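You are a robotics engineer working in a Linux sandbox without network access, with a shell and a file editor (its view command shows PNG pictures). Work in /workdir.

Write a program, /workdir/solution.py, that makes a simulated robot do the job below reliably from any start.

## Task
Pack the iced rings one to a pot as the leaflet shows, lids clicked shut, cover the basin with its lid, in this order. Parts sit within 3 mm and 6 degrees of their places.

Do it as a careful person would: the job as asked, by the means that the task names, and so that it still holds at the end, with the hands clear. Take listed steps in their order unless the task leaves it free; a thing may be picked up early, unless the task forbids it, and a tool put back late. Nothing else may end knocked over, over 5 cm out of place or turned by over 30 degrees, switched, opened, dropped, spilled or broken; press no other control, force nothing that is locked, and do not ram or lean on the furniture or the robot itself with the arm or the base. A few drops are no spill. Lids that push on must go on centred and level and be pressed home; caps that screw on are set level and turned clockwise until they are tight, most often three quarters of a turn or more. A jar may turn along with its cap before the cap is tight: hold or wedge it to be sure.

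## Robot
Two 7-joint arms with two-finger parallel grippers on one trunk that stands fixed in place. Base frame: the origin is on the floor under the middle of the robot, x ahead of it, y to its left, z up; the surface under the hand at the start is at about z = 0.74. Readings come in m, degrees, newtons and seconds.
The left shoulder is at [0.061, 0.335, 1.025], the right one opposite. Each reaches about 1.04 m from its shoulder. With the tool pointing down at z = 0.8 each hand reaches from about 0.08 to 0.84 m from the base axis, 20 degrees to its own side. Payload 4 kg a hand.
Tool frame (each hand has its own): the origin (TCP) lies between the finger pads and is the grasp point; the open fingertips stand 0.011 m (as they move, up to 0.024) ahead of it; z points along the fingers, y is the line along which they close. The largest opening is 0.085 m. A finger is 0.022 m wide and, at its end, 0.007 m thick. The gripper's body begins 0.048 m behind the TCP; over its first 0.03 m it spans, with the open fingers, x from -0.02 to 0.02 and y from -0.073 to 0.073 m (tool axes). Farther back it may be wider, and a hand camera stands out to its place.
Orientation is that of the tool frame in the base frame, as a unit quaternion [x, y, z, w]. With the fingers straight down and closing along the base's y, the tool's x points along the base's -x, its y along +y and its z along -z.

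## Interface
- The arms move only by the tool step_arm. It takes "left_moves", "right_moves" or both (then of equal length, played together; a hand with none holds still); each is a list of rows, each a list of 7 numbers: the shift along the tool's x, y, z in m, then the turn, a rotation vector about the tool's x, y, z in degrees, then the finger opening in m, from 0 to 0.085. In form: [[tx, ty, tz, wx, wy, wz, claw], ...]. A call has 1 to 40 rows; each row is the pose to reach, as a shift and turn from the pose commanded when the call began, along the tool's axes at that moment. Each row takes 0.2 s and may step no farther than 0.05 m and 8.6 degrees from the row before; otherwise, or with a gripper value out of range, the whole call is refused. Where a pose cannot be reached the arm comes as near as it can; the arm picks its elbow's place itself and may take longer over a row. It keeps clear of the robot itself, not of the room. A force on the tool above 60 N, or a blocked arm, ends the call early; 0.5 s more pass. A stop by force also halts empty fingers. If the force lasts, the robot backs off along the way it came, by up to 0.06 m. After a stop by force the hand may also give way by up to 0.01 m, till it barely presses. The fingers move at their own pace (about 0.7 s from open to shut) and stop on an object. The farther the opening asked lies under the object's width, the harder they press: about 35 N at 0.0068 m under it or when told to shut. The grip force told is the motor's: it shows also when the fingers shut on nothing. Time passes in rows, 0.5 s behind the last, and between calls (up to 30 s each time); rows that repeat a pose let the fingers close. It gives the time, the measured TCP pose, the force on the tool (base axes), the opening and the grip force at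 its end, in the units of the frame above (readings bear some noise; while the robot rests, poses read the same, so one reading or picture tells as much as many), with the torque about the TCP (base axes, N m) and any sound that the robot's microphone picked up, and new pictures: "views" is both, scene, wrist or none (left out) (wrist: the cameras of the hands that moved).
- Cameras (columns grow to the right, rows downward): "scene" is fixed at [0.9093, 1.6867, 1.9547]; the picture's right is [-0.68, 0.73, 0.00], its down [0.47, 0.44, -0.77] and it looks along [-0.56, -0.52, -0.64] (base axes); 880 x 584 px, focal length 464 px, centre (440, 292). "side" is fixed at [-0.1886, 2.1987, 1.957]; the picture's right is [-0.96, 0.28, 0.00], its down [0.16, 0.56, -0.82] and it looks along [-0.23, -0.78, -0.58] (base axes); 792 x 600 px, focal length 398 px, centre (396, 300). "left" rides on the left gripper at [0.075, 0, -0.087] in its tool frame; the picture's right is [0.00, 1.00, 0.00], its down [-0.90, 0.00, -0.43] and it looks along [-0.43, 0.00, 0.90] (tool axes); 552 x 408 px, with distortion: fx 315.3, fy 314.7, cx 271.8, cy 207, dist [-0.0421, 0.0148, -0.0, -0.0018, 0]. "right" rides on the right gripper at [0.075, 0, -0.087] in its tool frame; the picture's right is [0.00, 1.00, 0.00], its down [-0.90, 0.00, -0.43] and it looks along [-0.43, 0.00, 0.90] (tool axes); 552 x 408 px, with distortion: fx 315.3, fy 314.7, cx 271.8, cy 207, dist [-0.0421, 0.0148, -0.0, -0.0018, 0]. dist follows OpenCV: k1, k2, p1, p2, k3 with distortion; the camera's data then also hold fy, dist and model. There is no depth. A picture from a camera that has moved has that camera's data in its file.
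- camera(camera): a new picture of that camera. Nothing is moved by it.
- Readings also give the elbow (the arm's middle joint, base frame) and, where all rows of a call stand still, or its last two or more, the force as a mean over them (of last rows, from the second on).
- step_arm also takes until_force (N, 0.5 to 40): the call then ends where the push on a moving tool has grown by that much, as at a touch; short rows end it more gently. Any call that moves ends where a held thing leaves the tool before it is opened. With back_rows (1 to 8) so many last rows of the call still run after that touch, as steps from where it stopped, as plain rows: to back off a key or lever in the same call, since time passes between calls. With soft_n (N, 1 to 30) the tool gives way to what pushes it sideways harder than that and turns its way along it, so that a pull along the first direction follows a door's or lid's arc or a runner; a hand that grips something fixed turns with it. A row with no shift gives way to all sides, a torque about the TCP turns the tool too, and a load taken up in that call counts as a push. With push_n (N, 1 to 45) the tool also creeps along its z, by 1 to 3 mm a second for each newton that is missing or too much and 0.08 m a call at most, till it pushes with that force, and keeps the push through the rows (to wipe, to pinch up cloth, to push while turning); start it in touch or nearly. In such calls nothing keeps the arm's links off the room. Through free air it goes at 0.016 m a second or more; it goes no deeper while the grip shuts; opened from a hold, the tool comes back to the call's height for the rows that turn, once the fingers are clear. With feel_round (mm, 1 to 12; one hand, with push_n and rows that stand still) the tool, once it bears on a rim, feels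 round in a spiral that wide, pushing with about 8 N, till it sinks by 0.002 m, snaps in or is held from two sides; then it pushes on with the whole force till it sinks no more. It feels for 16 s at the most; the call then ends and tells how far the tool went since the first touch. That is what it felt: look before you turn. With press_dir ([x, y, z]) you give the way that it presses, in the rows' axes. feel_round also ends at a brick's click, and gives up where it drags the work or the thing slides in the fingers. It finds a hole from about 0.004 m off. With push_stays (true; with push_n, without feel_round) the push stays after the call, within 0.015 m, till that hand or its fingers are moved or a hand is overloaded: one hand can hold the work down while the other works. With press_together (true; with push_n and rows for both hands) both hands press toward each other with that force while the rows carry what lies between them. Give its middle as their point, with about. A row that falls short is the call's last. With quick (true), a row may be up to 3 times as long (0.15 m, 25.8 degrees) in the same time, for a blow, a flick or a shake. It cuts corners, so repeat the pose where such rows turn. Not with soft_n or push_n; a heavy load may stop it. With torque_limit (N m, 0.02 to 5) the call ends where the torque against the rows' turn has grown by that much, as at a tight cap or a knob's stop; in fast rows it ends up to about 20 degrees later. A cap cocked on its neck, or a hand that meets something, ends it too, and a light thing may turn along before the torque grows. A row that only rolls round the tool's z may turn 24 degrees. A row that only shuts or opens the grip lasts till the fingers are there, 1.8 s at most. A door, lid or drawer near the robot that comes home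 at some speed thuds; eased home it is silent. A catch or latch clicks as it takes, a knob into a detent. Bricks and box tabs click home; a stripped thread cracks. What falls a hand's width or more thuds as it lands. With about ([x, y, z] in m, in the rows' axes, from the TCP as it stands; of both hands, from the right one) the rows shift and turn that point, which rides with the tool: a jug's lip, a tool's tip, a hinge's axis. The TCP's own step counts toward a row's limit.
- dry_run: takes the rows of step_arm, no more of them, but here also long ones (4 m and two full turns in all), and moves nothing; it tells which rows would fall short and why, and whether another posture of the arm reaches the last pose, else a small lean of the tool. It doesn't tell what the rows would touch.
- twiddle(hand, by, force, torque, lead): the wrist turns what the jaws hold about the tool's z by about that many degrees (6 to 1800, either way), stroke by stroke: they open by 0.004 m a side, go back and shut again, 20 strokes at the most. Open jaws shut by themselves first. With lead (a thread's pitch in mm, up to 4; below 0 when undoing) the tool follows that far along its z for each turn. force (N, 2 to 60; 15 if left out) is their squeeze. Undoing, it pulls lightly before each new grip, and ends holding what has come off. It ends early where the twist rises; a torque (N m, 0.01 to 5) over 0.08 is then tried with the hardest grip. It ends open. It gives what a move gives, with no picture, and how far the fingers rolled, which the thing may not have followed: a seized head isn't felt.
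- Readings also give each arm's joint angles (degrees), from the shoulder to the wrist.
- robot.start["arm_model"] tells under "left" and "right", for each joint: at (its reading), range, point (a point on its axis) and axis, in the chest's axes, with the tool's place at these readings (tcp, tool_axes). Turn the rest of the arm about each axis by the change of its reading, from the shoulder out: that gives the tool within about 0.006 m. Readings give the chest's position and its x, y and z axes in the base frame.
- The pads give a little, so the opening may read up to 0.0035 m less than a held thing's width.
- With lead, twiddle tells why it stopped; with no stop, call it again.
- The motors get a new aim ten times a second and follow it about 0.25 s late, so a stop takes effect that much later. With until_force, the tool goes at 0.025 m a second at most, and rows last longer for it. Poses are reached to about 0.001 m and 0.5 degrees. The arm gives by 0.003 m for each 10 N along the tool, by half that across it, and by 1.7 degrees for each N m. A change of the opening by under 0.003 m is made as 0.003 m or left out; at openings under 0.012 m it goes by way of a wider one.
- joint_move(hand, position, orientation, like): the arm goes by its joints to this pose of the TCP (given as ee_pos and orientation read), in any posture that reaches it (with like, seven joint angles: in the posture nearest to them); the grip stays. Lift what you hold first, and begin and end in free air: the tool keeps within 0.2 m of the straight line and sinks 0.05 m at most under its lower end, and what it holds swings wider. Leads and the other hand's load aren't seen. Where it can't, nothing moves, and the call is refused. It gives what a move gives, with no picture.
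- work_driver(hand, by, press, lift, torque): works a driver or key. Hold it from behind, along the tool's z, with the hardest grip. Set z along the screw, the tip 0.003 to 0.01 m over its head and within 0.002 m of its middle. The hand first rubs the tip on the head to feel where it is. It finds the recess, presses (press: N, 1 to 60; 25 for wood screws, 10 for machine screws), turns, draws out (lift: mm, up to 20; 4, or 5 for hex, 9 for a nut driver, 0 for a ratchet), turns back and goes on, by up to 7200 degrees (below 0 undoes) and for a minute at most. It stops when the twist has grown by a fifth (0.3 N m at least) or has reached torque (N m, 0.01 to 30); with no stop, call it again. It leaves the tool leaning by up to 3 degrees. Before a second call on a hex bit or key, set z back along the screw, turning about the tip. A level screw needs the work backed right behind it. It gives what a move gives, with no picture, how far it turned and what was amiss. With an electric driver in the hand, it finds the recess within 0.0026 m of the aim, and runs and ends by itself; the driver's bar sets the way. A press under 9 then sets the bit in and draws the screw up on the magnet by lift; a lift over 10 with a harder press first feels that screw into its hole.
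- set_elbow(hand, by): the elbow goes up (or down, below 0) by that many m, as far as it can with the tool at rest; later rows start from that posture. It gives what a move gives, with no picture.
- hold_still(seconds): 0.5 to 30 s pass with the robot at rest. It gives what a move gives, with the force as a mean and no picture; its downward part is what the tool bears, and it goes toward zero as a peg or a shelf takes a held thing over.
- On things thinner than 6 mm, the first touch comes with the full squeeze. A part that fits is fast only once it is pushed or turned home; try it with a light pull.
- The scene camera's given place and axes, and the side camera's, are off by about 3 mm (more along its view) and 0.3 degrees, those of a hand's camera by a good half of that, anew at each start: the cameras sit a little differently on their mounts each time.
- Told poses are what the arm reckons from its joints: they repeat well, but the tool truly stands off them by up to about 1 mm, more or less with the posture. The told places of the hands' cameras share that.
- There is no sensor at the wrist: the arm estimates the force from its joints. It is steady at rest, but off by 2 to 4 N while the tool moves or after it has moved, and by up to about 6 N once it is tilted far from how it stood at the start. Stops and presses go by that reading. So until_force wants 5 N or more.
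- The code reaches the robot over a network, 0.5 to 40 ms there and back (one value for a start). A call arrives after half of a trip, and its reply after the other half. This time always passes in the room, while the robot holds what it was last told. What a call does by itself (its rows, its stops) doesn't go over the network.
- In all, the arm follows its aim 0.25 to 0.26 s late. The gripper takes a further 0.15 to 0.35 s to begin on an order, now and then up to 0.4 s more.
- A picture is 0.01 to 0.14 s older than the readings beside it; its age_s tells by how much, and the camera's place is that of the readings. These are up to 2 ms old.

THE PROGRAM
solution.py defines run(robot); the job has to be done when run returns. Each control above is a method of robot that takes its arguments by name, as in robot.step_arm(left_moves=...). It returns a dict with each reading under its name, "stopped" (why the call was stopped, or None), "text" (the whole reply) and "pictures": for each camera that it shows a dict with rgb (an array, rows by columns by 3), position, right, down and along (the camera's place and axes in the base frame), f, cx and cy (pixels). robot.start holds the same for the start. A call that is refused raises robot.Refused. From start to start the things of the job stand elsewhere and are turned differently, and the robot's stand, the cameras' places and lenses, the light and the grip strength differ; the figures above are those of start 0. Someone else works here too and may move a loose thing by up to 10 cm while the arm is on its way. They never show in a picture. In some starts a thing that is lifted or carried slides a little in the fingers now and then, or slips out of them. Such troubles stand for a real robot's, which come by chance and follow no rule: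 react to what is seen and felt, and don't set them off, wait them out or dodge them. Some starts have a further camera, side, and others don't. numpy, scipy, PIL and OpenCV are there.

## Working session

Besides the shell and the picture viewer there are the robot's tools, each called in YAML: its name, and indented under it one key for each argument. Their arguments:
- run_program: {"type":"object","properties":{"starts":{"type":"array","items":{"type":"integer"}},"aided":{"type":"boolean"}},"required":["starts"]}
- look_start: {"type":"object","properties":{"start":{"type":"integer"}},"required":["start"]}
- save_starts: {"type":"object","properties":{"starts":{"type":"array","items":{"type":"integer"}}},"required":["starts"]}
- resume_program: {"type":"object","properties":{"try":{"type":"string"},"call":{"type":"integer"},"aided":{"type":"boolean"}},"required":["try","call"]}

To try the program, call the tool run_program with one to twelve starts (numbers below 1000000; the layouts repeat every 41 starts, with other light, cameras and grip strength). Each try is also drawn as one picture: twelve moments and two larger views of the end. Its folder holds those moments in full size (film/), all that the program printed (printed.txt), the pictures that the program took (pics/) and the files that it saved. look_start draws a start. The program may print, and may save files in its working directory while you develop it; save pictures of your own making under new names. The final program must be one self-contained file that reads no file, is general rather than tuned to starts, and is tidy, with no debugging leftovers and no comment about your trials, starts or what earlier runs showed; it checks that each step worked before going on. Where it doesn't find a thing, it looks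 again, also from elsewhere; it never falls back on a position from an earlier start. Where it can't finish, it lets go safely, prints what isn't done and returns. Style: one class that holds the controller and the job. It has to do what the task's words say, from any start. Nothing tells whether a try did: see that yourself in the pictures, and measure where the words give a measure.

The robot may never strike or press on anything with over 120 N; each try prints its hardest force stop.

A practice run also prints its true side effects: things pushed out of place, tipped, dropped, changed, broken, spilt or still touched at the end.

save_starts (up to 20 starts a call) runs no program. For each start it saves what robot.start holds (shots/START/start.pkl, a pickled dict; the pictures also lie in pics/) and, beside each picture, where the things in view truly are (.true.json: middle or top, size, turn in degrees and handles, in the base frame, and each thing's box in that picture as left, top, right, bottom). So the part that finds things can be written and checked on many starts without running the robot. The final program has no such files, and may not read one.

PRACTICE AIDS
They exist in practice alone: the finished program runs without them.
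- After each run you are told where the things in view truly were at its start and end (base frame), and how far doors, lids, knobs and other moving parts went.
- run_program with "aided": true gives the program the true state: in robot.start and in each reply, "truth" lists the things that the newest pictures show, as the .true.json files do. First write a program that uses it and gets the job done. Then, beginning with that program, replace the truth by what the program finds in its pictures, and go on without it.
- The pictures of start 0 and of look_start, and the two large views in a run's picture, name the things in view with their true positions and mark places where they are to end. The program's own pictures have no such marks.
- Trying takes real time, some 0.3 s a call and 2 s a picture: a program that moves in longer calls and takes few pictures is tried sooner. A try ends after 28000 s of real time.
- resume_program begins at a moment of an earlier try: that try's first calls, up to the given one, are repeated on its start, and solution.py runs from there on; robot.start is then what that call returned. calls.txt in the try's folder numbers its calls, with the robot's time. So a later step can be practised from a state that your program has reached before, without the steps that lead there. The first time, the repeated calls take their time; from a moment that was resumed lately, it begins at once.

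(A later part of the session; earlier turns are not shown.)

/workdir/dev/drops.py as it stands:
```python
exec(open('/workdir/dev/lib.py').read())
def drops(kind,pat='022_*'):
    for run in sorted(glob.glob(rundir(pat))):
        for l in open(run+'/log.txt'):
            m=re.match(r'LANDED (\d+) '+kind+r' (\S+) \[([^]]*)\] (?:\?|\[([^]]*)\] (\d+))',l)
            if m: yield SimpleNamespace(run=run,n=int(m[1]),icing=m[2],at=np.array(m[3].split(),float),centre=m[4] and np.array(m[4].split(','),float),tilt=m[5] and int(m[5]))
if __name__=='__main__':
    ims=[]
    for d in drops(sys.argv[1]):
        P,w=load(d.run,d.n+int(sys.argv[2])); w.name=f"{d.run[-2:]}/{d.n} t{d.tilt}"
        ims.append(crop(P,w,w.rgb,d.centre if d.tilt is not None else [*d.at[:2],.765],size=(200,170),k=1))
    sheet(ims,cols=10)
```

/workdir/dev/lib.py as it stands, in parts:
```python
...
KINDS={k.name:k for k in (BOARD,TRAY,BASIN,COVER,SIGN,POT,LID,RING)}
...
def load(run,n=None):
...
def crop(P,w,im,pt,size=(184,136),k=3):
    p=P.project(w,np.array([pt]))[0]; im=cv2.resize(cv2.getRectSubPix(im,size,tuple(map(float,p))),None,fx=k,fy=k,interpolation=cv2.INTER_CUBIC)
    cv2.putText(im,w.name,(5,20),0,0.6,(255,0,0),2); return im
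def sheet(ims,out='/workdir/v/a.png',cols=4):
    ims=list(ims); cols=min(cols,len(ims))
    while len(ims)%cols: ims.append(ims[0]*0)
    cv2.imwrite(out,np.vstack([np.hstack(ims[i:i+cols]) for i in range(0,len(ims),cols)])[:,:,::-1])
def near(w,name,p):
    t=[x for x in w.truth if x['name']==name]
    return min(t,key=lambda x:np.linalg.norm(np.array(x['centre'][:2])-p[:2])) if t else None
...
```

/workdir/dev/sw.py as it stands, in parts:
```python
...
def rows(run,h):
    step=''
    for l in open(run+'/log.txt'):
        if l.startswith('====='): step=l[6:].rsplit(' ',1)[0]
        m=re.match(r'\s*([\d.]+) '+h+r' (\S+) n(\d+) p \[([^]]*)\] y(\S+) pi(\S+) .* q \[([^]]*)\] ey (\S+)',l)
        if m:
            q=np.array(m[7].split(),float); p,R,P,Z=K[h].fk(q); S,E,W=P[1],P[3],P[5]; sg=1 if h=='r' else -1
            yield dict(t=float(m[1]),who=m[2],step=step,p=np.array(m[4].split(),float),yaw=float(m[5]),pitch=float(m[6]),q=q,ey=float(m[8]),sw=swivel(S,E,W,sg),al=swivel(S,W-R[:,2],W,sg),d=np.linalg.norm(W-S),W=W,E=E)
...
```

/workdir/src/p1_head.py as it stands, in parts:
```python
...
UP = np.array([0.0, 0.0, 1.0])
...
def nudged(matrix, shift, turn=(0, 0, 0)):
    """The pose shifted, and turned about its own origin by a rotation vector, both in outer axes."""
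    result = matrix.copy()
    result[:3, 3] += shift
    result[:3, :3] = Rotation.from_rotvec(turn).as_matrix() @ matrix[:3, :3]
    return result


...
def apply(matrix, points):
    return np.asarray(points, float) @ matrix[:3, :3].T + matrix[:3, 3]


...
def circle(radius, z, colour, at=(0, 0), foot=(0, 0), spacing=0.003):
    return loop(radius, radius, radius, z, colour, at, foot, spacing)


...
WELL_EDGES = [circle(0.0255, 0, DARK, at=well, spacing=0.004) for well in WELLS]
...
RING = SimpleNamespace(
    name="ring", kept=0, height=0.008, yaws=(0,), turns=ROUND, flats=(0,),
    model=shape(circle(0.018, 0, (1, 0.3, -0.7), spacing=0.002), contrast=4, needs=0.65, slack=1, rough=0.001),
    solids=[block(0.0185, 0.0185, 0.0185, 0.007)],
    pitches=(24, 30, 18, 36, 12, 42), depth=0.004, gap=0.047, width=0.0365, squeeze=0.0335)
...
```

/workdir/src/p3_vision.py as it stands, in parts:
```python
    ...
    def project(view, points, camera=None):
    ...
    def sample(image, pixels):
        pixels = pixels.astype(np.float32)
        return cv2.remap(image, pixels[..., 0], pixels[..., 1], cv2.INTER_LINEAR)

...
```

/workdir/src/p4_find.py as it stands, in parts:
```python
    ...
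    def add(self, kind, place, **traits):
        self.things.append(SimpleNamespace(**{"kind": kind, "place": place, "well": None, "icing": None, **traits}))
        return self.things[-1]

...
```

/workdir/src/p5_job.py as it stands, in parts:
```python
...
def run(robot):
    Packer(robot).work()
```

View /workdir/v/a.png

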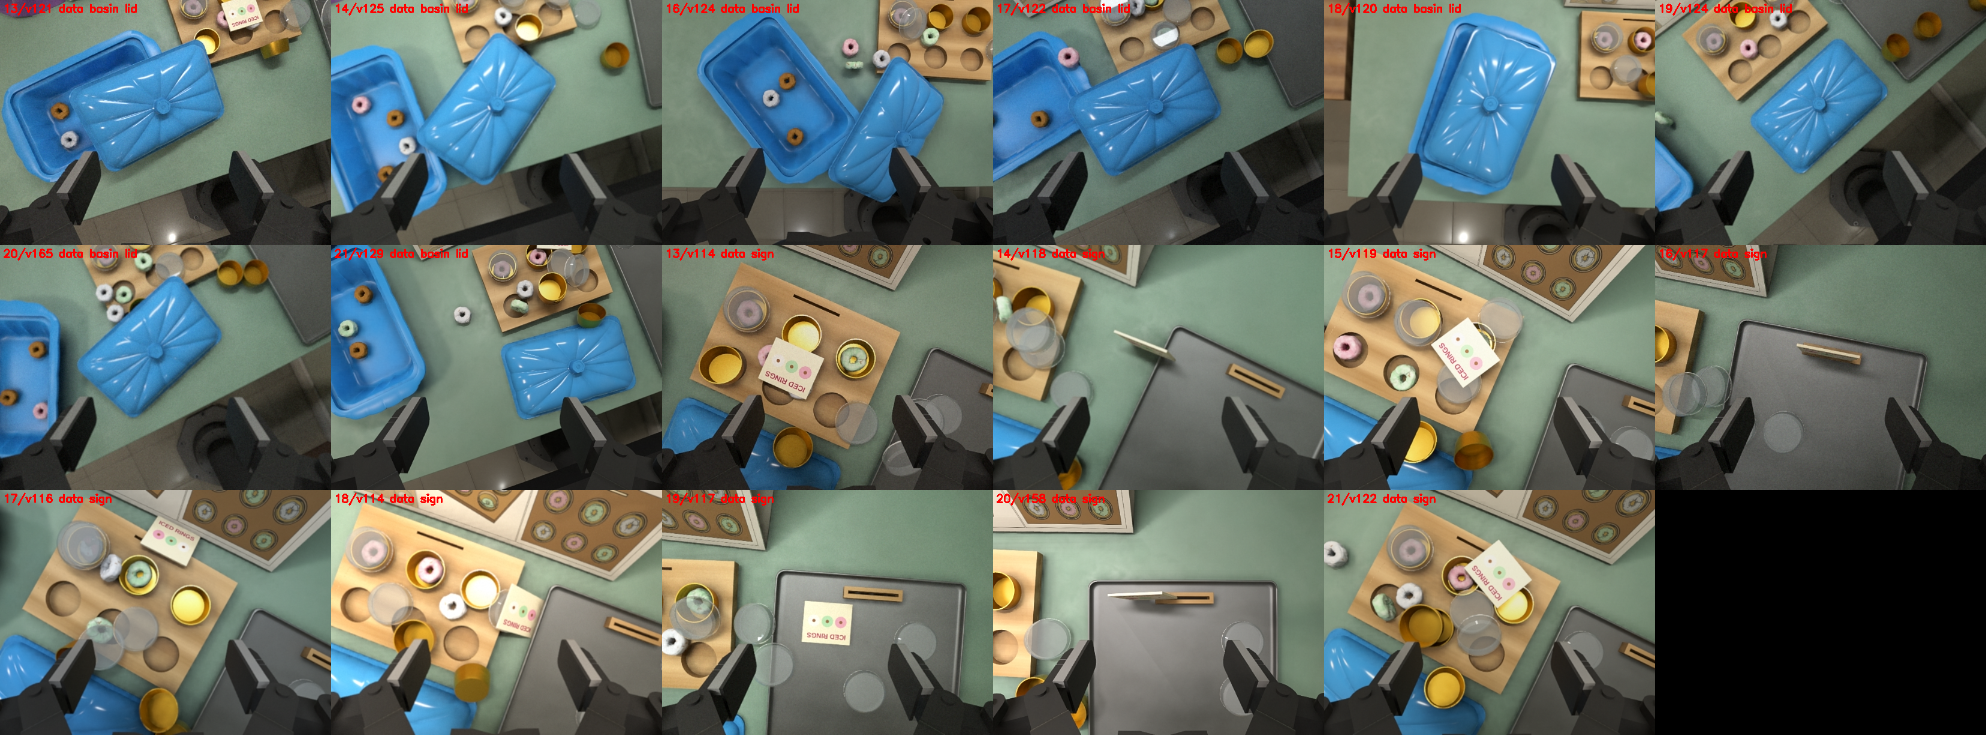

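```bash
cd /workdir && cat > dev/scan.py <<'E'
__name__='x'
exec(open('/workdir/dev/drops.py').read())
ANY=(0,0,0); E=lambda k,v: float(os.environ.get(k,v))
def rings(*c): return np.vstack([circle(r,z,ANY,spacing=2*np.pi*r/n*.999) for r,z,n in c])
OUT={'pot':SimpleNamespace(rows=rings((.0255,0,28),(.0226,-.0238,12)),tube=0,z=(.764,.808),tilt=100),
     'lid':SimpleNamespace(rows=rings((.0258,0,20),(.0295,-.006,12),(.0295,-.016,12)),tube=0,z=(.755,.80),tilt=45),
     'ring':SimpleNamespace(rows=rings((.011,0,24),(.011,0,12)),tube=np.r_[[E('TO',.007)]*24,[-E('TI',.0062)]*12],z=(.747,.807),tilt=90)}
C=E('C',8)
def field(P,w,kind):
    if kind=='ring':
        gy,gx=np.gradient(w.image.min(2)); f=np.stack([gx,gy],-1); e=gx*gx+gy*gy
        f/=np.sqrt(np.maximum(e,E('D',.5)*cv2.dilate(e,np.ones((3,3))))+C*4)[...,None]
    else:
        gy,gx=np.gradient(w.image,axis=(0,1)); f=np.stack([(gx*gx-gy*gy).sum(-1),(2*gx*gy).sum(-1)],-1)
        e=(gx*gx+gy*gy).sum(-1)
        f/=(np.maximum(e,E('D',.5)*cv2.dilate(e,np.ones((3,3))))+C)[...,None]
    free=w.free.copy()
    loops=[apply(P.board.place,r[:,0]) for r in WELL_EDGES]+[apply(P.board.place,r[:,0])-.01*UP for r in WELL_EDGES] if kind!='ring' else []
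    for t in P.things:
        if (kind=='ring')!=(t.kind is RING): continue
        for r,z in {'pot':[(.0255,0),(.0226,-.0238)],'lid':[(.0258,0),(.0295,-.006),(.0295,-.016)],'ring':[(.018,0),(.015,0),(.005,0)]}.get(t.kind.name,[]): loops.append(apply(t.place,circle(r,z,ANY)[:,0]))
    cv2.polylines(free,[P.project(w,l).clip(-3000,3000).round().astype(np.int32) for l in loops],True,0,3)
    if kind=='pot':
        r,g,b=np.moveaxis(w.image,-1,0); free&=cv2.dilate(((r+g-2*b)>.25*(r+g+b)).astype(np.uint8),np.ones((7,7)))
    return f*free[...,None]
def like(P,V,F,m,H,signed):
    R=Rotation.from_rotvec(H[:,3:]).as_matrix().swapaxes(1,2)
    pts=H[:,None,:3]+m.rows[:,0]@R; ah=pts+1e-4*m.rows[:,3]@R; S=[]
    for w,f in zip(V,F):
        px=P.project(w,pts); al=P.project(w,ah)-px; al/=norm(al,axis=-1,keepdims=True)+1e-12
        if signed:
            out=al[...,::-1]*[-1,1]; out*=np.sign((out*(px-px.mean(1,keepdims=True))).sum(-1,keepdims=True))
            px=px+out*(m.tube*w.focal[0]/norm(H[:,:3]-w.camera[:3,3],axis=1)[:,None])[...,None]
            S.append(-((P.sample(f,px)*out).sum(-1)*np.sign(m.tube)).mean(1))
        else:
            s=P.sample(f,px); S.append(-(s[...,0]*(al[...,0]**2-al[...,1]**2)+s[...,1]*2*al[...,0]*al[...,1]).mean(1))
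    return (np.mean(S,0)+np.min(S,0))/2
def scan(P,V,kind,near,radius=.035,N=E('N',8),seed=0):
    rng=np.random.default_rng(seed); m=OUT[kind]; F0=[field(P,w,kind) for w in V]; n=int(20000*N)
    a=rng.random(n)*2*np.pi; t=np.radians(m.tilt)*rng.random(n)**2
    H=np.c_[near[:2]+radius*rng.normal(size=(n,2)),rng.uniform(*m.z,n),t*np.cos(a),t*np.sin(a),0*a]
    for keep,blur in ((1000,E('B',3)),(500,2.2),(200,1.5),(60,1),(20,.7),(10,.5),(1,.5)):
        F=[cv2.GaussianBlur(f,(0,0),blur) for f in F0]
        S=np.concatenate([like(P,V,F,m,H[i:i+1000],kind=='ring') for i in range(0,len(H),1000)])
        o=np.argsort(-S); H,S=H[o],S[o]
        i=np.sort(np.unique(np.round(H/([.003*blur]*3+[.3*blur]*3)),axis=0,return_index=True)[1])[:keep]
        best=H[0],S[0]
        H=np.repeat(H[i],40,0); H[np.arange(len(H))%40>0]+=rng.normal(size=(len(i)*39,6))*([.0007*blur]*3+[.06*blur]*2+[0])
    return nudged(np.eye(4),best[0][:3],best[0][3:]),best[1]
if len(sys.argv)>1:
    kind=sys.argv[1]; ims=[]; t0=time.time(); out=[]; olds=[]; last=None
    for d in drops(kind):
        Ps=[load(d.run,d.n+i) for i in range(3)]; P=Ps[0][0]; V=[w for _,w in Ps]
        if d.run!=last: olds=[]
        last=d.run
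        for T in olds: P.add(KINDS[kind],T)
        T,s=scan(P,V,kind,d.at); olds.append(T); tilt=np.degrees(np.arccos(T[2,2])); c=apply(T,[0,0,{'pot':-.0125,'lid':-.008,'ring':0}[kind]])
        e=f"{norm(c-d.centre)*1e3:.0f}mm/{tilt-min(d.tilt,180-d.tilt if kind=='ring' else 999):.0f}" if d.tilt is not None else f"?z{c[2]*1e3-740:.0f}t{tilt:.0f}"
        if d.tilt is not None and norm(c-d.centre)>.008: e+=f"(far{norm((d.at-d.centre)[:2])*1e3:.0f})"
        out.append(f"{d.run[-2:]}/{d.n}:{s:.2f},{e}")
        w=V[1]; im=w.rgb.copy()
        for p in P.project(w,apply(T,(circle(.018,0,ANY) if kind=='ring' else OUT[kind].rows)[:,0])): cv2.circle(im,tuple(map(int,p.round())),1,(255,0,0),-1)
        w.name=f"{d.run[-2:]}/{d.n} {s:.2f}"; ims.append(crop(P,w,im,d.centre if d.tilt is not None else [*d.at[:2],.765],size=(200,170),k=1))
    print(' '.join(out),time.time()-t0); sheet(ims,f'/workdir/v/{kind}.png',cols=10)
E
export OMP_NUM_THREADS=1; (python3 dev/scan.py pot; python3 dev/scan.py lid) > /tmp/p & python3 dev/scan.py ring > /tmp/r; wait; cat /tmp/p /tmp/r
```

```text
13/32:0.52,25mm/-7(far16) 13/37:0.61,1mm/-3 13/42:0.67,1mm/2 14/31:0.66,2mm/4 14/37:0.71,1mm/3 14/43:0.67,2mm/-1 15/31:0.69,1mm/-3 15/36:0.76,1mm/2 15/42:0.77,1mm/-1 16/31:0.62,2mm/4 16/37:0.50,1mm/-0 16/42:0.62,2mm/3 17/31:0.80,1mm/-1 17/36:0.76,1mm/-2 17/41:0.75,1mm/-3 18/31:0.47,11mm/-136(far47) 18/37:0.72,1mm/3 18/42:0.81,2mm/7 19/31:0.65,2mm/0 19/36:0.64,2mm/2 19/42:0.61,2mm/2 20/77:0.75,1mm/-1 20/82:0.72,1mm/-1 20/87:0.66,52mm/3(far20) 21/36:0.65,2mm/-2 21/42:0.50,11mm/31(far18) 21/50:0.78,2mm/1 22/32:0.57,15mm/18(far0) 22/38:0.72,1mm/2 22/43:0.28,2mm/1 100.96383810043335
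13/92:0.45,?z25t9 13/97:0.43,2mm/2 13/102:0.50,?z26t5 14/90:0.53,76mm/-8(far21) 14/96:0.48,?z26t5 14/101:0.60,3mm/4 14/107:0.45,?z40t25 14/113:0.48,?z42t5 15/91:0.54,?z11t4 15/97:0.44,?z38t27 15/103:0.48,?z35t43 15/109:0.48,25mm/0(far9) 15/114:0.57,?z12t3 16/89:0.54,?z16t17 16/95:0.52,1mm/-0 16/101:0.45,?z41t38 16/107:0.53,?z13t6 16/112:0.53,?z31t5 17/89:0.53,?z11t3 17/95:0.54,?z34t16 17/101:0.34,?z52t21 17/106:0.45,2mm/-9 17/111:0.60,?z11t3 18/88:0.58,3mm/4 18/94:0.52,1mm/1 18/99:0.57,?z30t3 18/104:0.49,?z21t11 18/109:0.57,?z11t4 19/90:0.59,2mm/3 19/96:0.54,?z22t10 19/101:0.57,?z12t4 19/106:0.63,?z15t12 19/112:0.44,3mm/6 20/133:0.52,4mm/6 20/138:0.59,?z12t4 20/143:0.53,2mm/3 20/148:0.61,?z12t1 20/153:0.56,?z17t19 21/98:0.54,?z8t13 21/103:0.57,1mm/6 21/112:0.50,93mm/-19(far17) 21/117:0.40,5mm/-12 201.88947176933289
13/55:0.59,2mm/-7 13/61:0.86,5mm/17 13/66:0.84,6mm/22 13/73:0.80,4mm/16 13/80:0.72,6mm/45 14/55:0.68,3mm/48 14/60:0.91,3mm/13 14/65:0.90,4mm/5 14/70:0.90,2mm/2 14/76:0.58,2mm/-1 15/55:0.87,5mm/16 15/60:0.83,3mm/9 15/66:0.71,2mm/-9 15/71:0.90,55mm/-36(far20) 15/77:0.68,2mm/26 16/56:0.80,4mm/28 16/61:0.90,4mm/17 16/66:0.86,3mm/13 16/72:0.79,4mm/6 16/77:0.56,2mm/36 17/54:0.73,6mm/23 17/60:0.64,4mm/3 17/66:0.59,2mm/14 17/71:0.79,3mm/11 17/76:0.67,3mm/3 18/53:0.81,5mm/19 18/59:0.87,3mm/16 18/64:0.60,7mm/-27 18/70:0.77,6mm/22 18/76:0.60,?z9t51 19/53:0.52,6mm/18 19/59:0.89,3mm/14 19/64:0.87,4mm/16 19/70:0.84,2mm/15 19/76:0.82,2mm/20 20/99:0.87,4mm/19 20/104:0.91,3mm/23 20/109:0.89,3mm/26 20/114:0.86,4mm/11 20/119:0.87,3mm/24 21/62:0.80,6mm/24 21/68:0.84,4mm/30 21/73:0.80,3mm/11 21/79:0.69,5mm/29 21/84:0.61,6mm/1 22/55:0.85,4mm/12 22/60:0.87,4mm/22 22/67:0.57,4mm/19 22/73:0.68,3mm/3 22/79:0.77,4mm/31 265.97638273239136
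```

View /workdir/v/lid.png

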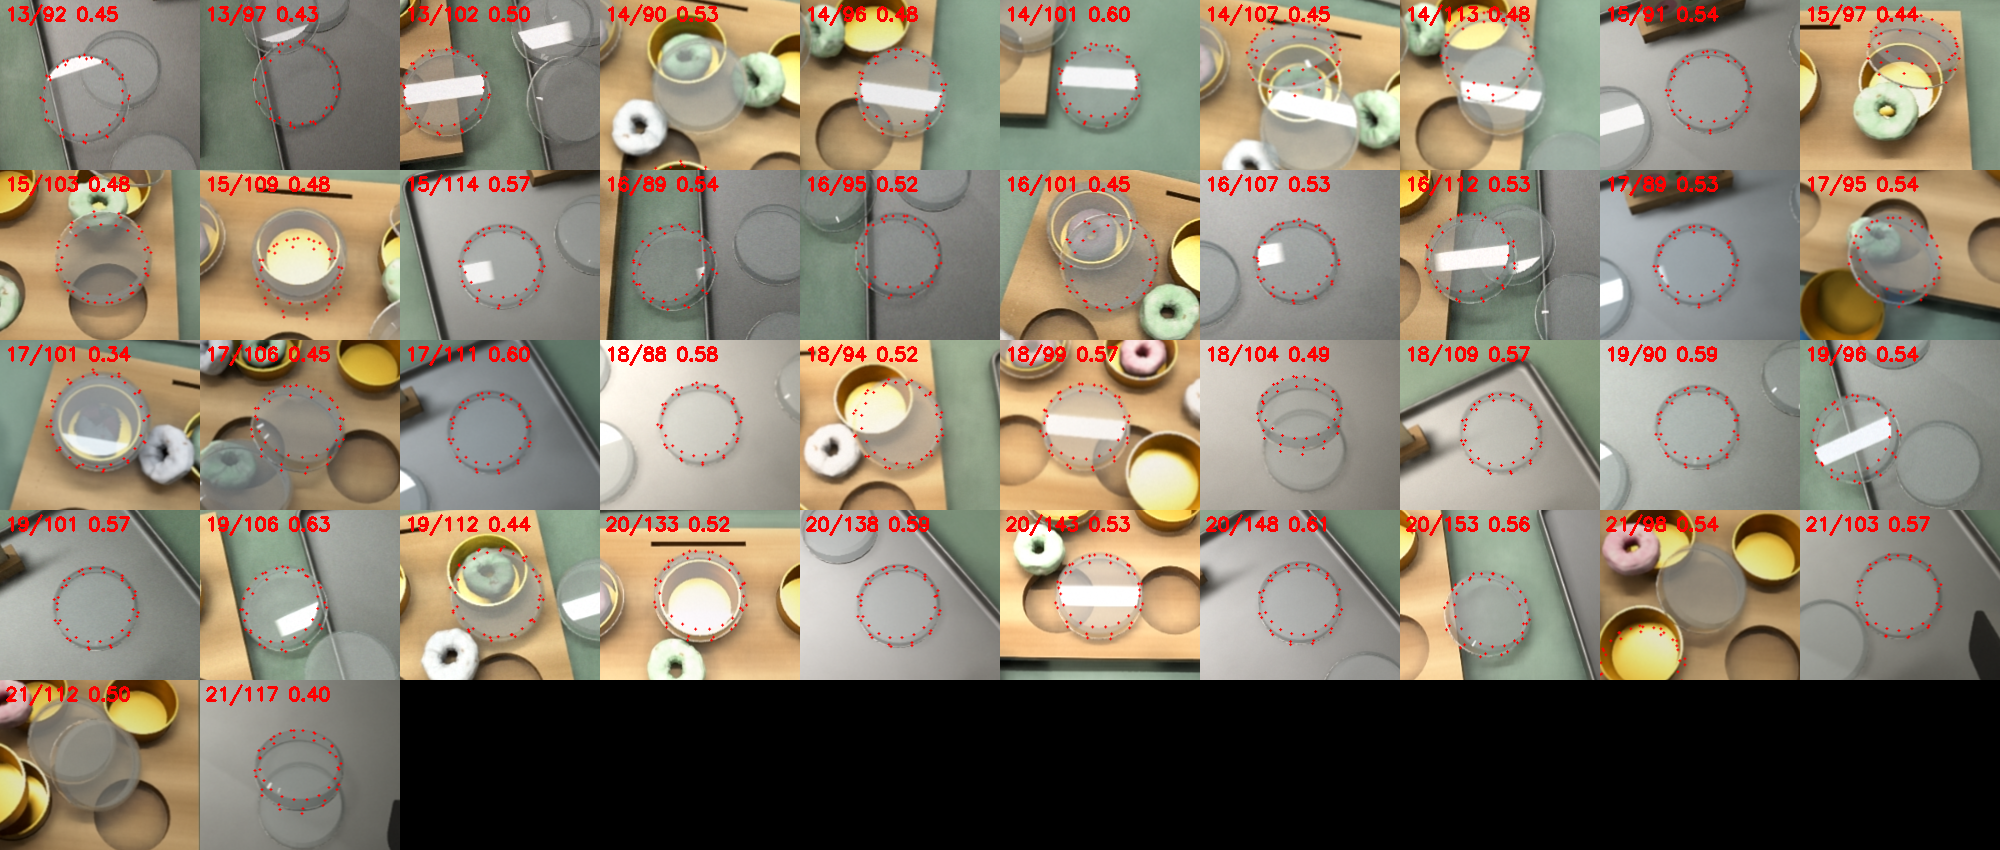

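```bash
cd /workdir && wc -l src/*.py dev/*.py && cat src/p1_head.py src/p2_control.py
```

```text
   213 src/p1_head.py
   196 src/p2_control.py
   137 src/p3_vision.py
   171 src/p4_find.py
   373 src/p5_job.py
     8 dev/across.py
    54 dev/base.py
    12 dev/c1.py
     9 dev/c2.py
    64 dev/cam.py
  1090 dev/clean.py
    12 dev/drops.py
    15 dev/e1.py
    23 dev/e2.py
    45 dev/e3.py
    10 dev/e4.py
    45 dev/e5.py
    11 dev/ed.py
    36 dev/edit1.py
    56 dev/edit2.py
    45 dev/edit3.py
    26 dev/edit4.py
   289 dev/edit5.py
    17 dev/edit6.py
   142 dev/edit7.py
    61 dev/edit8.py
    21 dev/edit9.py
    10 dev/grid.py
    40 dev/kin.py
    14 dev/l1.py
     7 dev/l2.py
    61 dev/lib.py
     5 dev/m1.py
    48 dev/m2.py
    15 dev/m3.py
    25 dev/m4.py
     6 dev/m5.py
    40 dev/m6.py
    60 dev/off.py
    79 dev/old_p1.py
   127 dev/old_p3.py
    11 dev/r1.py
    10 dev/r2.py
    11 dev/r3.py
    25 dev/r4.py
     4 dev/r5.py
     5 dev/resume.py
    13 dev/s1.py
    11 dev/s2.py
    11 dev/s3.py
    15 dev/s4.py
    11 dev/s5.py
    64 dev/scan.py
     8 dev/see.py
    13 dev/sheet.py
    39 dev/survey.py
    19 dev/sw.py
    22 dev/sw2.py
    24 dev/sw3.py
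    30 dev/sw4.py
    24 dev/sw5.py
    18 dev/t1.py
     8 dev/t2.py
    27 dev/t3.py
    14 dev/t4.py
    47 dev/t5.py
    49 dev/t5b.py
    15 dev/t6.py
    16 dev/t7.py
     7 dev/t8.py
     6 dev/track.py
    83 dev/wrap.py
    31 dev/x_data.py
    37 dev/x_drop.py
    27 dev/x_inj.py
     2 dev/x_res.py
  4475 total
"""Packs the iced rings into lidded pots on the filling board, sets the sign up and covers the basin.

Everything is located with the two hand cameras, by fitting the things' edges to the pictures.
Poses are 4 x 4 matrices in the base frame; lengths are in metres and angles in degrees.
A hand's pose has its origin at the TCP, x towards the camera and z from the fingers to the wrist.
"""
import itertools
from functools import partial
from types import SimpleNamespace

import cv2
import numpy as np
from numpy.linalg import inv, norm
from scipy.optimize import least_squares
from scipy.spatial.transform import Rotation

UP = np.array([0.0, 0.0, 1.0])


def pose(position=(0, 0, 0), yaw=0.0, pitch=0.0):
    matrix = np.eye(4)
    matrix[:3, :3] = Rotation.from_euler("ZY", [yaw, -pitch], degrees=True).as_matrix()
    matrix[:3, 3] = position
    return matrix


def nudged(matrix, shift, turn=(0, 0, 0)):
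    """The pose shifted, and turned about its own origin by a rotation vector, both in outer axes."""
    result = matrix.copy()
    result[:3, 3] += shift
    result[:3, :3] = Rotation.from_rotvec(turn).as_matrix() @ matrix[:3, :3]
    return result


def change(start, goal):
    """The shift and the turn that nudge one pose to another."""
    return goal[:3, 3] - start[:3, 3], Rotation.from_matrix(goal[:3, :3] @ start[:3, :3].T).as_rotvec()


def apply(matrix, points):
    return np.asarray(points, float) @ matrix[:3, :3].T + matrix[:3, 3]


def yaw_of(matrix):
    return np.degrees(np.arctan2(-matrix[0, 1], matrix[1, 1]))


def apart(a, b):
    """The level distance between two poses."""
    return norm(a[:2, 3] - b[:2, 3])


def loop(half_x, half_y, radius, z, colour, at=(0, 0), foot=(0, 0), spacing=0.003):
    """Edge points round a level rounded rectangle, in which the colour mix is higher than outside.

    foot (outwards, upwards) leads to the lower edge of the wall, which is the outline where the wall shows.
    Each row holds five vectors: point, foot point, outward normal, tangent and colour mix.
    """
    rows = []
    for quarter in range(4):
        a, b = (half_x, half_y) if quarter % 2 == 0 else (half_y, half_x)
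        count = int(2 * (b - radius) / spacing)
        part = [(a, (b - radius) * (2 * (i + 0.5) / count - 1), 1, 0) for i in range(count)]
        count = int(np.pi / 2 * radius / spacing)
        for angle in (np.arange(count) + 0.5) / max(count, 1) * np.pi / 2:
            c, s = np.cos(angle), np.sin(angle)
            part.append((a - radius + radius * c, b - radius + radius * s, c, s))
        turn = pose(yaw=90 * quarter)[:3, :3]
        for x, y, c, s in part:
            point, normal = turn @ [x, y, z] + [*at, 0], turn @ [c, s, 0]
            rows.append([point, point + foot[0] * normal + foot[1] * UP, normal, np.cross(UP, normal), colour])
    return np.array(rows)


def circle(radius, z, colour, at=(0, 0), foot=(0, 0), spacing=0.003):
    return loop(radius, radius, radius, z, colour, at, foot, spacing)


def sides(rows):
    """A loop's far, left, near and right side."""
    quarter = np.rint(np.arctan2(rows[:, 2, 1], rows[:, 2, 0]) / (np.pi / 2)) % 4
    return [rows[quarter == index] for index in range(4)]


def upright(rows):
    """Level edges stood up to face the robot, so that their x points up."""
    return np.concatenate([apply(pose(pitch=90), rows[:, :4]), rows[:, 4:]], axis=1)


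def shape(*parts, contrast, needs, slack=1.0, rough=0.0, hints=()):
    """Edges to fit, with the least step in colour that counts and the share of each part that has to be found.

    slack (pixels) and rough (metres) tell how far a found edge may lie from the model's.
    Hints are edges that help the fit where they are found, but need not be.
    """
    rows = np.vstack([*parts, *hints])
    labels = np.repeat(np.arange(len(parts) + len(hints)), [len(part) for part in (*parts, *hints)])
    return SimpleNamespace(**dict(zip(("points", "feet", "normals", "tangents", "colours"), rows.swapaxes(0, 1))),
                           parts=[labels == index for index in range(len(parts))],
                           contrast=contrast, needs=needs, slack=slack, rough=rough)


def block(half_x, half_y, radius, top, wall=None, at=(0, 0)):
    """An upright prism on a rounded rectangle, or the wall of that thickness round it."""
    return SimpleNamespace(half=np.array([half_x, half_y]), radius=radius, top=top, wall=wall, at=at)


def outside(solid, points):
    """How far points lie outside a block, sideways; below 0 within it."""
    corner = np.abs(points[..., :2] - solid.at) - solid.half + solid.radius
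    distance = norm(np.maximum(corner, 0), axis=-1) + np.minimum(corner.max(-1), 0) - solid.radius
    return distance if solid.wall is None else np.maximum(-distance, distance - solid.wall)


def fingertip(opening):
    """How far the fingertips stand ahead of the TCP."""
    return 0.011 + 0.055 * (np.sqrt(1 - ((opening / 2 - 0.007) / 0.055) ** 2) - 0.766)


def gripper(opening):
    """The corners of the gripper's convex parts: pad, link and knuckle on either side."""
    half, tip = opening / 2, fingertip(opening)
    parts = [(0.011, [(half + y, z - tip) for y in (0, 0.007) for z in (0, 0.038)]),
             (0.0135, [(half + y, z - tip) for y, z in ((0, 0.04), (0.013, 0.035), (0.032, 0.047), (0.032, 0.056))]),
             (0.02, [(half + 0.002, 0.04 - tip), (half + 0.014, 0.044 - tip), (0.012, 0.06), (0.07, 0.055)])]
    return [np.array([(x, side * y, z) for x in (-width, width) for y, z in outline])
            for width, outline in parts for side in (-1, 1)]


# The robot and the table.
FLIP = np.diag([1.0, -1.0, -1.0, 1.0])
SHOULDER = {"left": np.array([0.061, 0.335, 1.025]), "right": np.array([0.061, -0.335, 1.025])}
OTHER = {"left": "right", "right": "left"}
REST = {"left": pose((0.46, 0.40, 1.09), 0, 10), "right": pose((0.46, -0.22, 1.09), 0, 10)}
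ELBOW_UP, ELBOW_IN = [0, 15, 0, 100, 0, 55, 0], [80, 31, 101, 93, -34, 83, 21]
WRIST = np.array([0, 0, 0.3095])
REACH = (0.29, 0.725)
CAMERA, SIGHT = np.array([0.075, 0, 0.087]), np.array([-0.43, 0, -0.903])
OPEN = 0.085
TABLE = 0.74
HEADROOM = 0.818

# The leaflet: the wells in the board's frame, with the ring that each is to get, and the sign's slot.
WELLS = [(x, y) for x in (0.03, -0.05) for y in (0.08, 0, -0.08)]
ICING = ["pink", "green", "white", "white", "pink", "green"]
WELL_DEPTH = 0.010
POT_FLOOR, LID_TOP, COVER_SEAT = 0.0035, 0.036, -0.001
SLOT = (0.078, 0)

# Colour mixes (red, green, blue) that set a thing off from what lies round it.
WOOD, DARK, AMBER, CREAM = (1, -0.3, -0.4), (-0.6, -0.4, 0), (0.45, 0, -1), (0.7, 0.5, -0.2)

BOARD_EDGES = sides(loop(0.092, 0.125, 0, 0, WOOD, spacing=0.005))
SLOT_EDGES = loop(0.0019, 0.0355, 0, 0, DARK, at=SLOT)
WELL_EDGES = [circle(0.0255, 0, DARK, at=well, spacing=0.004) for well in WELLS]
SIGN_EDGES = sides(loop(0.0015, 0.035, 0, 0, CREAM, spacing=0.001))
POT_EDGES = np.vstack([circle(0.0261, 0, AMBER, foot=(-0.0035, -0.025)), circle(0.0249, 0, (-0.3, -0.7, 0))])
ROUND = range(0, 360, 10)

# The kinds of things. height: of the origin over what the thing stands on; floor: height of what it offers
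# to stand on, from its origin; yaws: how it may lie; turns: those that leave it the same; flats: the ways
# that the fingers fit it; depth: of the fingertips under the origin; gap, width, squeeze: finger openings.
BOARD = SimpleNamespace(
    name="board", height=0.017, floor=0, yaws=range(-30, 31, 3), solids=[block(0.092, 0.125, 0, 0)])
TRAY = SimpleNamespace(
    name="tray", height=0.010, floor=-0.006, yaws=range(-30, 31, 3),
    model=shape(loop(0.190, 0.139, 0.0106, 0, (0.6, -1, 0), spacing=0.006), contrast=2, needs=0.4, slack=1.5),
    solids=[block(0.182, 0.131, 0.004, 0.002, wall=0.008), block(0.011, 0.045, 0, 0.008, at=(0.164, 0))])
BASIN = SimpleNamespace(
    name="basin", height=0.0564, floor=-0.0534, yaws=range(0, 180, 3),
    model=shape(*sides(loop(0.1382, 0.0867, 0.0213, 0, (0, -0.5, -0.5), spacing=0.005)),
                contrast=2, needs=0.5, slack=1.5),
    solids=[block(0.126, 0.078, 0.02, 0.002, wall=0.03), block(0.119, 0.073, 0.02, -0.010, wall=0.01),
            block(0.113, 0.068, 0.02, -0.024, wall=0.01), block(0.106, 0.064, 0.015, -0.038, wall=0.01)])
COVER = SimpleNamespace(
    name="basin lid", height=0.0044, yaws=range(0, 180, 3), turns=(0, 180), flats=range(0, 180, 15),
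    model=shape(*sides(loop(0.1345, 0.0835, 0.0206, 0, (-1, 0, 1), spacing=0.005)),
                contrast=4, needs=0.5, slack=2),
    solids=[block(0.1345, 0.0835, 0.02, 0.008), block(0.11, 0.06, 0.02, 0.024), block(0.013, 0.013, 0.013, 0.043)],
    pitches=(24, 16, 8, 32), depth=-0.030, gap=0.045, width=0.026, squeeze=0.018)
SIGN = SimpleNamespace(
    name="sign", kept=0.164, height=0.060, yaws=range(-30, 31, 3), turns=(0,), flats=(0,),
    model=shape(*SIGN_EDGES, contrast=3, needs=0.6), solids=[block(0.003, 0.035, 0, 0)],
    pitches=(52, 47, 57, 62), depth=0.030, gap=OPEN, width=0.070, squeeze=0.067)
POT = SimpleNamespace(
    name="pot", kept=-0.1, height=0.025, yaws=(0,), turns=ROUND, flats=(0,),
    model=shape(POT_EDGES, contrast=2.5, needs=0.5, slack=1.5),
    solids=[block(0.0263, 0.0263, 0.0263, 0)],
    pitches=(30, 36, 24, 42, 18, 48, 12), depth=0.008, gap=0.066, width=0.0515, squeeze=0.048)
LID = SimpleNamespace(
    name="lid", kept=0.05, height=0.016, yaws=(0,), turns=ROUND, flats=(0,),
    model=shape(circle(0.0258, 0, (0.33, 0.33, 0.33), foot=(0.001, -0.012)), contrast=1, needs=0.6, slack=2),
    solids=[block(0.0295, 0.0295, 0.0295, 0)],
    pitches=(36, 30, 42, 24, 48), depth=0.012, gap=0.070, width=0.0592, squeeze=0.054)
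RING = SimpleNamespace(
    name="ring", kept=0, height=0.008, yaws=(0,), turns=ROUND, flats=(0,),
    model=shape(circle(0.018, 0, (1, 0.3, -0.7), spacing=0.002), contrast=4, needs=0.65, slack=1, rough=0.001),
    solids=[block(0.0185, 0.0185, 0.0185, 0.007)],
    pitches=(24, 30, 18, 36, 12, 42), depth=0.004, gap=0.047, width=0.0365, squeeze=0.0335)

# How things look over the board.
EMPTY_POT = shape(np.vstack([POT_EDGES, circle(0.0225, -0.0225, (-0.65, 1, 0))]), contrast=1.5, needs=0.45, slack=1.5)
RING_IN_POT = shape(circle(0.0182, 0, (-0.7, -0.2, 1), spacing=0.002), contrast=3, needs=0.6, slack=1.5, rough=0.0012)
LID_ON_POT = shape(circle(0.0295, -0.006, (-0.6, 0, 1), foot=(0, -0.01)), contrast=2, needs=0.5, slack=2)
SLOT_ALONE = shape(SLOT_EDGES, contrast=3, needs=0.5, slack=1.5)
SIGN_TOP = sides(loop(0.0015, 0.035, 0, 0, (0, 0.3, 0.7), spacing=0.001))
SIGN_FACE = shape(SIGN_TOP[2], *[upright(circle(0.0083, 0.0015, colour, at=(-0.0322, y), spacing=0.001))
                                 for y, colour in ((0.0195, (0.6, -1, 0.4)), (0, (-1, 1, 0)))],
                  hints=SIGN_TOP[1::2], contrast=1, needs=0.5, slack=1.5)
KNOB = shape(circle(0.0118, 0.041, (0.3, 0.5, 0.2), spacing=0.0015), contrast=2, needs=0.5, slack=1, rough=0.001)
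COVER_ASKEW = SimpleNamespace(**{**vars(COVER), "model": KNOB, "depth": -0.034})


class Packer:
    """The controller and the job."""

    def __init__(self, robot):
        self.robot = robot
        self.state = robot.start
        self.aim = {hand: self.tool(hand) for hand in SHOULDER}
        self.opening = dict.fromkeys(SHOULDER, OPEN)
        self.mount = dict.fromkeys(SHOULDER, np.eye(4))
        self.busy = None
        self.load = None
        self.lost = None
        self.clicks = 0
        self.things = []
        self.board = self.tray = self.basin = self.cover = None
        self.rightmost = -0.37
        self.setbacks = 0
        self.chance = np.random.default_rng(0)

    # ------------------------------------------------------------------ moving

    def tool(self, hand):
        turn = Rotation.from_quat(self.state[hand + "_orientation"]).as_rotvec()
        return nudged(np.eye(4), self.state[hand + "_ee_pos"], turn) @ FLIP

    @staticmethod
    def within_reach(hand, tool):
        """The pose, shifted level as far as the wrist needs it."""
        arm = apply(tool, WRIST) - SHOULDER[hand]
        length = np.sqrt(max(np.clip(norm(arm), *REACH) ** 2 - arm[2] ** 2, 0))
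        return nudged(tool, [*(arm[:2] * (length / norm(arm[:2]) - 1)), 0])

    def move(self, hand, *way, opening=None, look=False, stride=0.04, settle=3, **options):
        """Leads the hand through the poses, easing in and out of each; returns the view at the end if asked."""
        self.opening[hand] = self.opening[hand] if opening is None else opening
        poses, start = [], self.aim[hand]
        for goal in way:
            shift, turn = change(start, goal)
            count = int(np.ceil(np.pi / 2 * max(norm(shift) / stride, np.degrees(norm(turn)) / 8) - 0.01))
            shares = (1 - np.cos(np.pi * np.arange(1, count + 1) / max(count, 1))) / 2
            poses += [self.within_reach(hand, nudged(start, share * shift, share * turn)) for share in shares]
            start = goal
        poses += [poses[-1] if poses else self.aim[hand]] * settle
        while poses:
            rows, poses = poses[:40], poses[40:]
            self.play(hand, rows, views="wrist" if look and not poses else "none", **options)
            if self.state["stopped"]:
                break
        if look:
            picture = self.state["pictures"].get(hand) or self.robot.camera(camera=hand)["pictures"][hand]
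            return self.make_view(hand, picture)
        return None

    def play(self, hand, poses, **options):
        """Sends one call of rows, keeps track of the commanded pose and checks that all went as asked."""
        axes = (self.aim[hand] @ FLIP)[:3, :3]
        steps = [change(self.aim[hand], goal) for goal in poses]
        rows = [[*map(float, shift @ axes), *map(float, np.degrees(turn @ axes)), float(self.opening[hand])]
                for shift, turn in steps]
        self.state = self.robot.step_arm(**{hand + "_moves": rows}, **options)
        shift, turn = change(poses[-1], self.tool(hand))
        trust = 1 if self.state["stopped"] or norm(shift) > 0.002 else 0.4
        self.aim[hand] = nudged(poses[-1], trust * shift, trust * turn)
        self.clicks += "snap" in self.state["text"]
        if self.load and self.state[hand + "_finger_force"] < 1.5:
            self.lost, self.load = self.tool(hand) @ self.load.held, None
            raise RuntimeError("the load has left the fingers")
        if "out of reach" in self.state["text"]:
            raise RuntimeError(f"the {hand} hand fell short")
        if self.state["stopped"] and "push_n" not in options and "as much as was asked" not in self.state["stopped"]:
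            raise RuntimeError(f"the {hand} hand was stopped")

    def lower(self, hand, goal, look=False, force=7, stride=0.006):
        """Moves level to the goal and then down to it, but stops at a touch."""
        above = nudged(goal, (self.aim[hand][2, 3] - goal[2, 3]) * UP)
        return self.move(hand, above, goal, look=look, stride=stride, until_force=force)

    def short_of(self, hand, goal):
        return self.tool(hand)[2, 3] - goal[2, 3]

    def rise(self, hand, by, **options):
        return self.move(hand, nudged(self.aim[hand], by * UP), stride=0.02, **options)

    def travel(self, hand, goal, **options):
        """Takes the hand up and over everything, to the goal or, if that is low, to the place above it."""
        if self.busy != hand:
            self.engage(hand)
        hang = 0.03
        if self.load:
            tool = self.aim[hand]
            hang = tool[2, 3] - (tool @ self.load.held)[2, 3] + self.load.thing.kind.height
        way = [nudged(end, max(0, HEADROOM + hang - end[2, 3]) * UP) for end in (self.aim[hand], goal)]
        return self.move(hand, *way, settle=4, **options)

    def park(self):
        if self.busy:
            self.travel(self.busy, REST[self.busy])
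            self.busy = None

    def engage(self, hand):
        """Readies both arms for one's work. The right one works with its elbow inwards, away from the wall."""
        self.park()
        self.unfold(OTHER[hand], ELBOW_UP)
        self.unfold(hand, ELBOW_IN if hand == "right" else ELBOW_UP)
        self.busy = hand

    def unfold(self, hand, posture):
        """Brings the arm, from free air, to its rest pose, if it can in a posture like that one."""
        goal = REST[hand] @ FLIP
        try:
            self.state = self.robot.joint_move(hand=hand, position=goal[:3, 3].tolist(), like=posture,
                                               orientation=Rotation.from_matrix(goal[:3, :3]).as_quat().tolist())
            self.aim[hand] = self.tool(hand)
        except self.robot.Refused:
            self.move(hand, REST[hand])

    @staticmethod
    def bearing(hand, point):
        return np.degrees(np.arctan2(*(point - SHOULDER[hand])[1::-1]))

    def overlook(self, hand, point, distance, yaw=0.0, pitch=25.5):
        """A view of the point, with the point clear above the fingers in the picture."""
        turn = pose(yaw=yaw, pitch=pitch)
        camera = CAMERA + distance * SIGHT + [0.1 * distance, 0, 0]
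        opening = None if self.load and self.load.hand == hand else OPEN
        return self.travel(hand, nudged(turn, point - apply(turn, camera)), opening=opening, look=True)

    # ------------------------------------------------------------------ planning grips

    @staticmethod
    def grip(kind, pitch, flat):
        """The hand's pose in the frame of the thing that it holds."""
        tip, turn = fingertip(kind.width), pose(yaw=flat, pitch=pitch)
        middle = apply(turn, [-0.011 * min(1, pitch / 40), 0, -tip])
        lowest = apply(turn, [-0.011, 0, -tip])
        return nudged(turn, [-middle[0], -middle[1], -lowest[2] - kind.depth])

    @staticmethod
    def touching(tool, point):
        """The pose shifted so that the lowest edge of the shut fingertips is at the point."""
        return nudged(tool, point - apply(tool, [-0.011, 0, -fingertip(0)]))

    def clearance(self, tools, opening, ignore):
        """For each pose, the least distance between the gripper and the known things."""
        points = [a + share * (b - a) for part in gripper(opening) for a, b in itertools.combinations(part, 2)
                  if a[0] == b[0] or a[1] == b[1] for share in (0, 0.33, 0.67, 1)]
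        points += [(0.04 * np.cos(a), 0.04 * np.sin(a), z) for a in np.radians(ROUND[::2]) for z in (0.075, 0.1)]
        points = np.unique(np.round(points, 5), axis=0)
        points = np.array([apply(tool, points) for tool in tools])
        least = np.full(len(tools), 0.02)
        for thing in self.things:
            if thing is ignore or apart(thing.place, tools[0]) > 0.14 + norm(thing.kind.solids[0].half):
                continue
            local = apply(inv(thing.place), points)
            for solid in thing.kind.solids:
                aside, above = outside(solid, local), local[..., 2] - solid.top
                gap = np.hypot(np.maximum(aside, 0), np.maximum(above, 0)) + np.minimum(np.maximum(aside, above), 0)
                least = np.minimum(least, gap.min(1))
        return least

    def best_turn(self, hand, thing, place, grip):
        """The cost and the pose of the easiest way to hold a thing at that place."""
        options, spare = [], 0.002 if self.load else 0.012
        for turn in thing.kind.turns:
            turned = place @ pose(yaw=turn)
            tool = turned @ grip
            wrist = apply(tool, WRIST)
            twist = (yaw_of(tool) - self.bearing(hand, place[:3, 3]) + 180) % 360 - 180
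            if (REACH[0] + spare < norm(wrist - SHOULDER[hand]) < REACH[1] - spare and abs(twist) < 85
                    and wrist[1] > self.rightmost):
                options.append((twist, turned, tool))
        if not options:
            return np.inf, None
        twists, places, tools = zip(*options)
        tightness = np.maximum(0.007 - self.clearance(tools, thing.kind.gap, thing), 0)
        costs = (np.array(twists) / 40) ** 2 + (tightness / 0.002) ** 2
        costs += 0.5 * self.setbacks * self.chance.random(len(costs))
        return costs.min(), places[costs.argmin()]

    def plan(self, things, goal, usual_hand):
        """Chooses the thing, the hand and the grip with which one of the things gets to the goal most easily."""
        kind, best, least = things[0].kind, None, np.inf
        for hand, (rank, pitch), flat in itertools.product(
                sorted(SHOULDER, key=lambda hand: hand != usual_hand), enumerate(kind.pitches), kind.flats):
            grip, cost = self.grip(kind, pitch, flat), 0.3 * rank + 8 * (hand != usual_hand)
            if cost < least:
                cost += self.best_turn(hand, things[0], goal, grip)[0]
            for thing in things:
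                if cost < least:
                    more, place = self.best_turn(hand, thing, thing.place, grip)
                    if cost + more < least:
                        best, least = SimpleNamespace(thing=thing, hand=hand, grip=grip, place=place), cost + more
        if best is None:
            raise RuntimeError(f"no hand reaches both the {kind.name} and its place")
        return best
```

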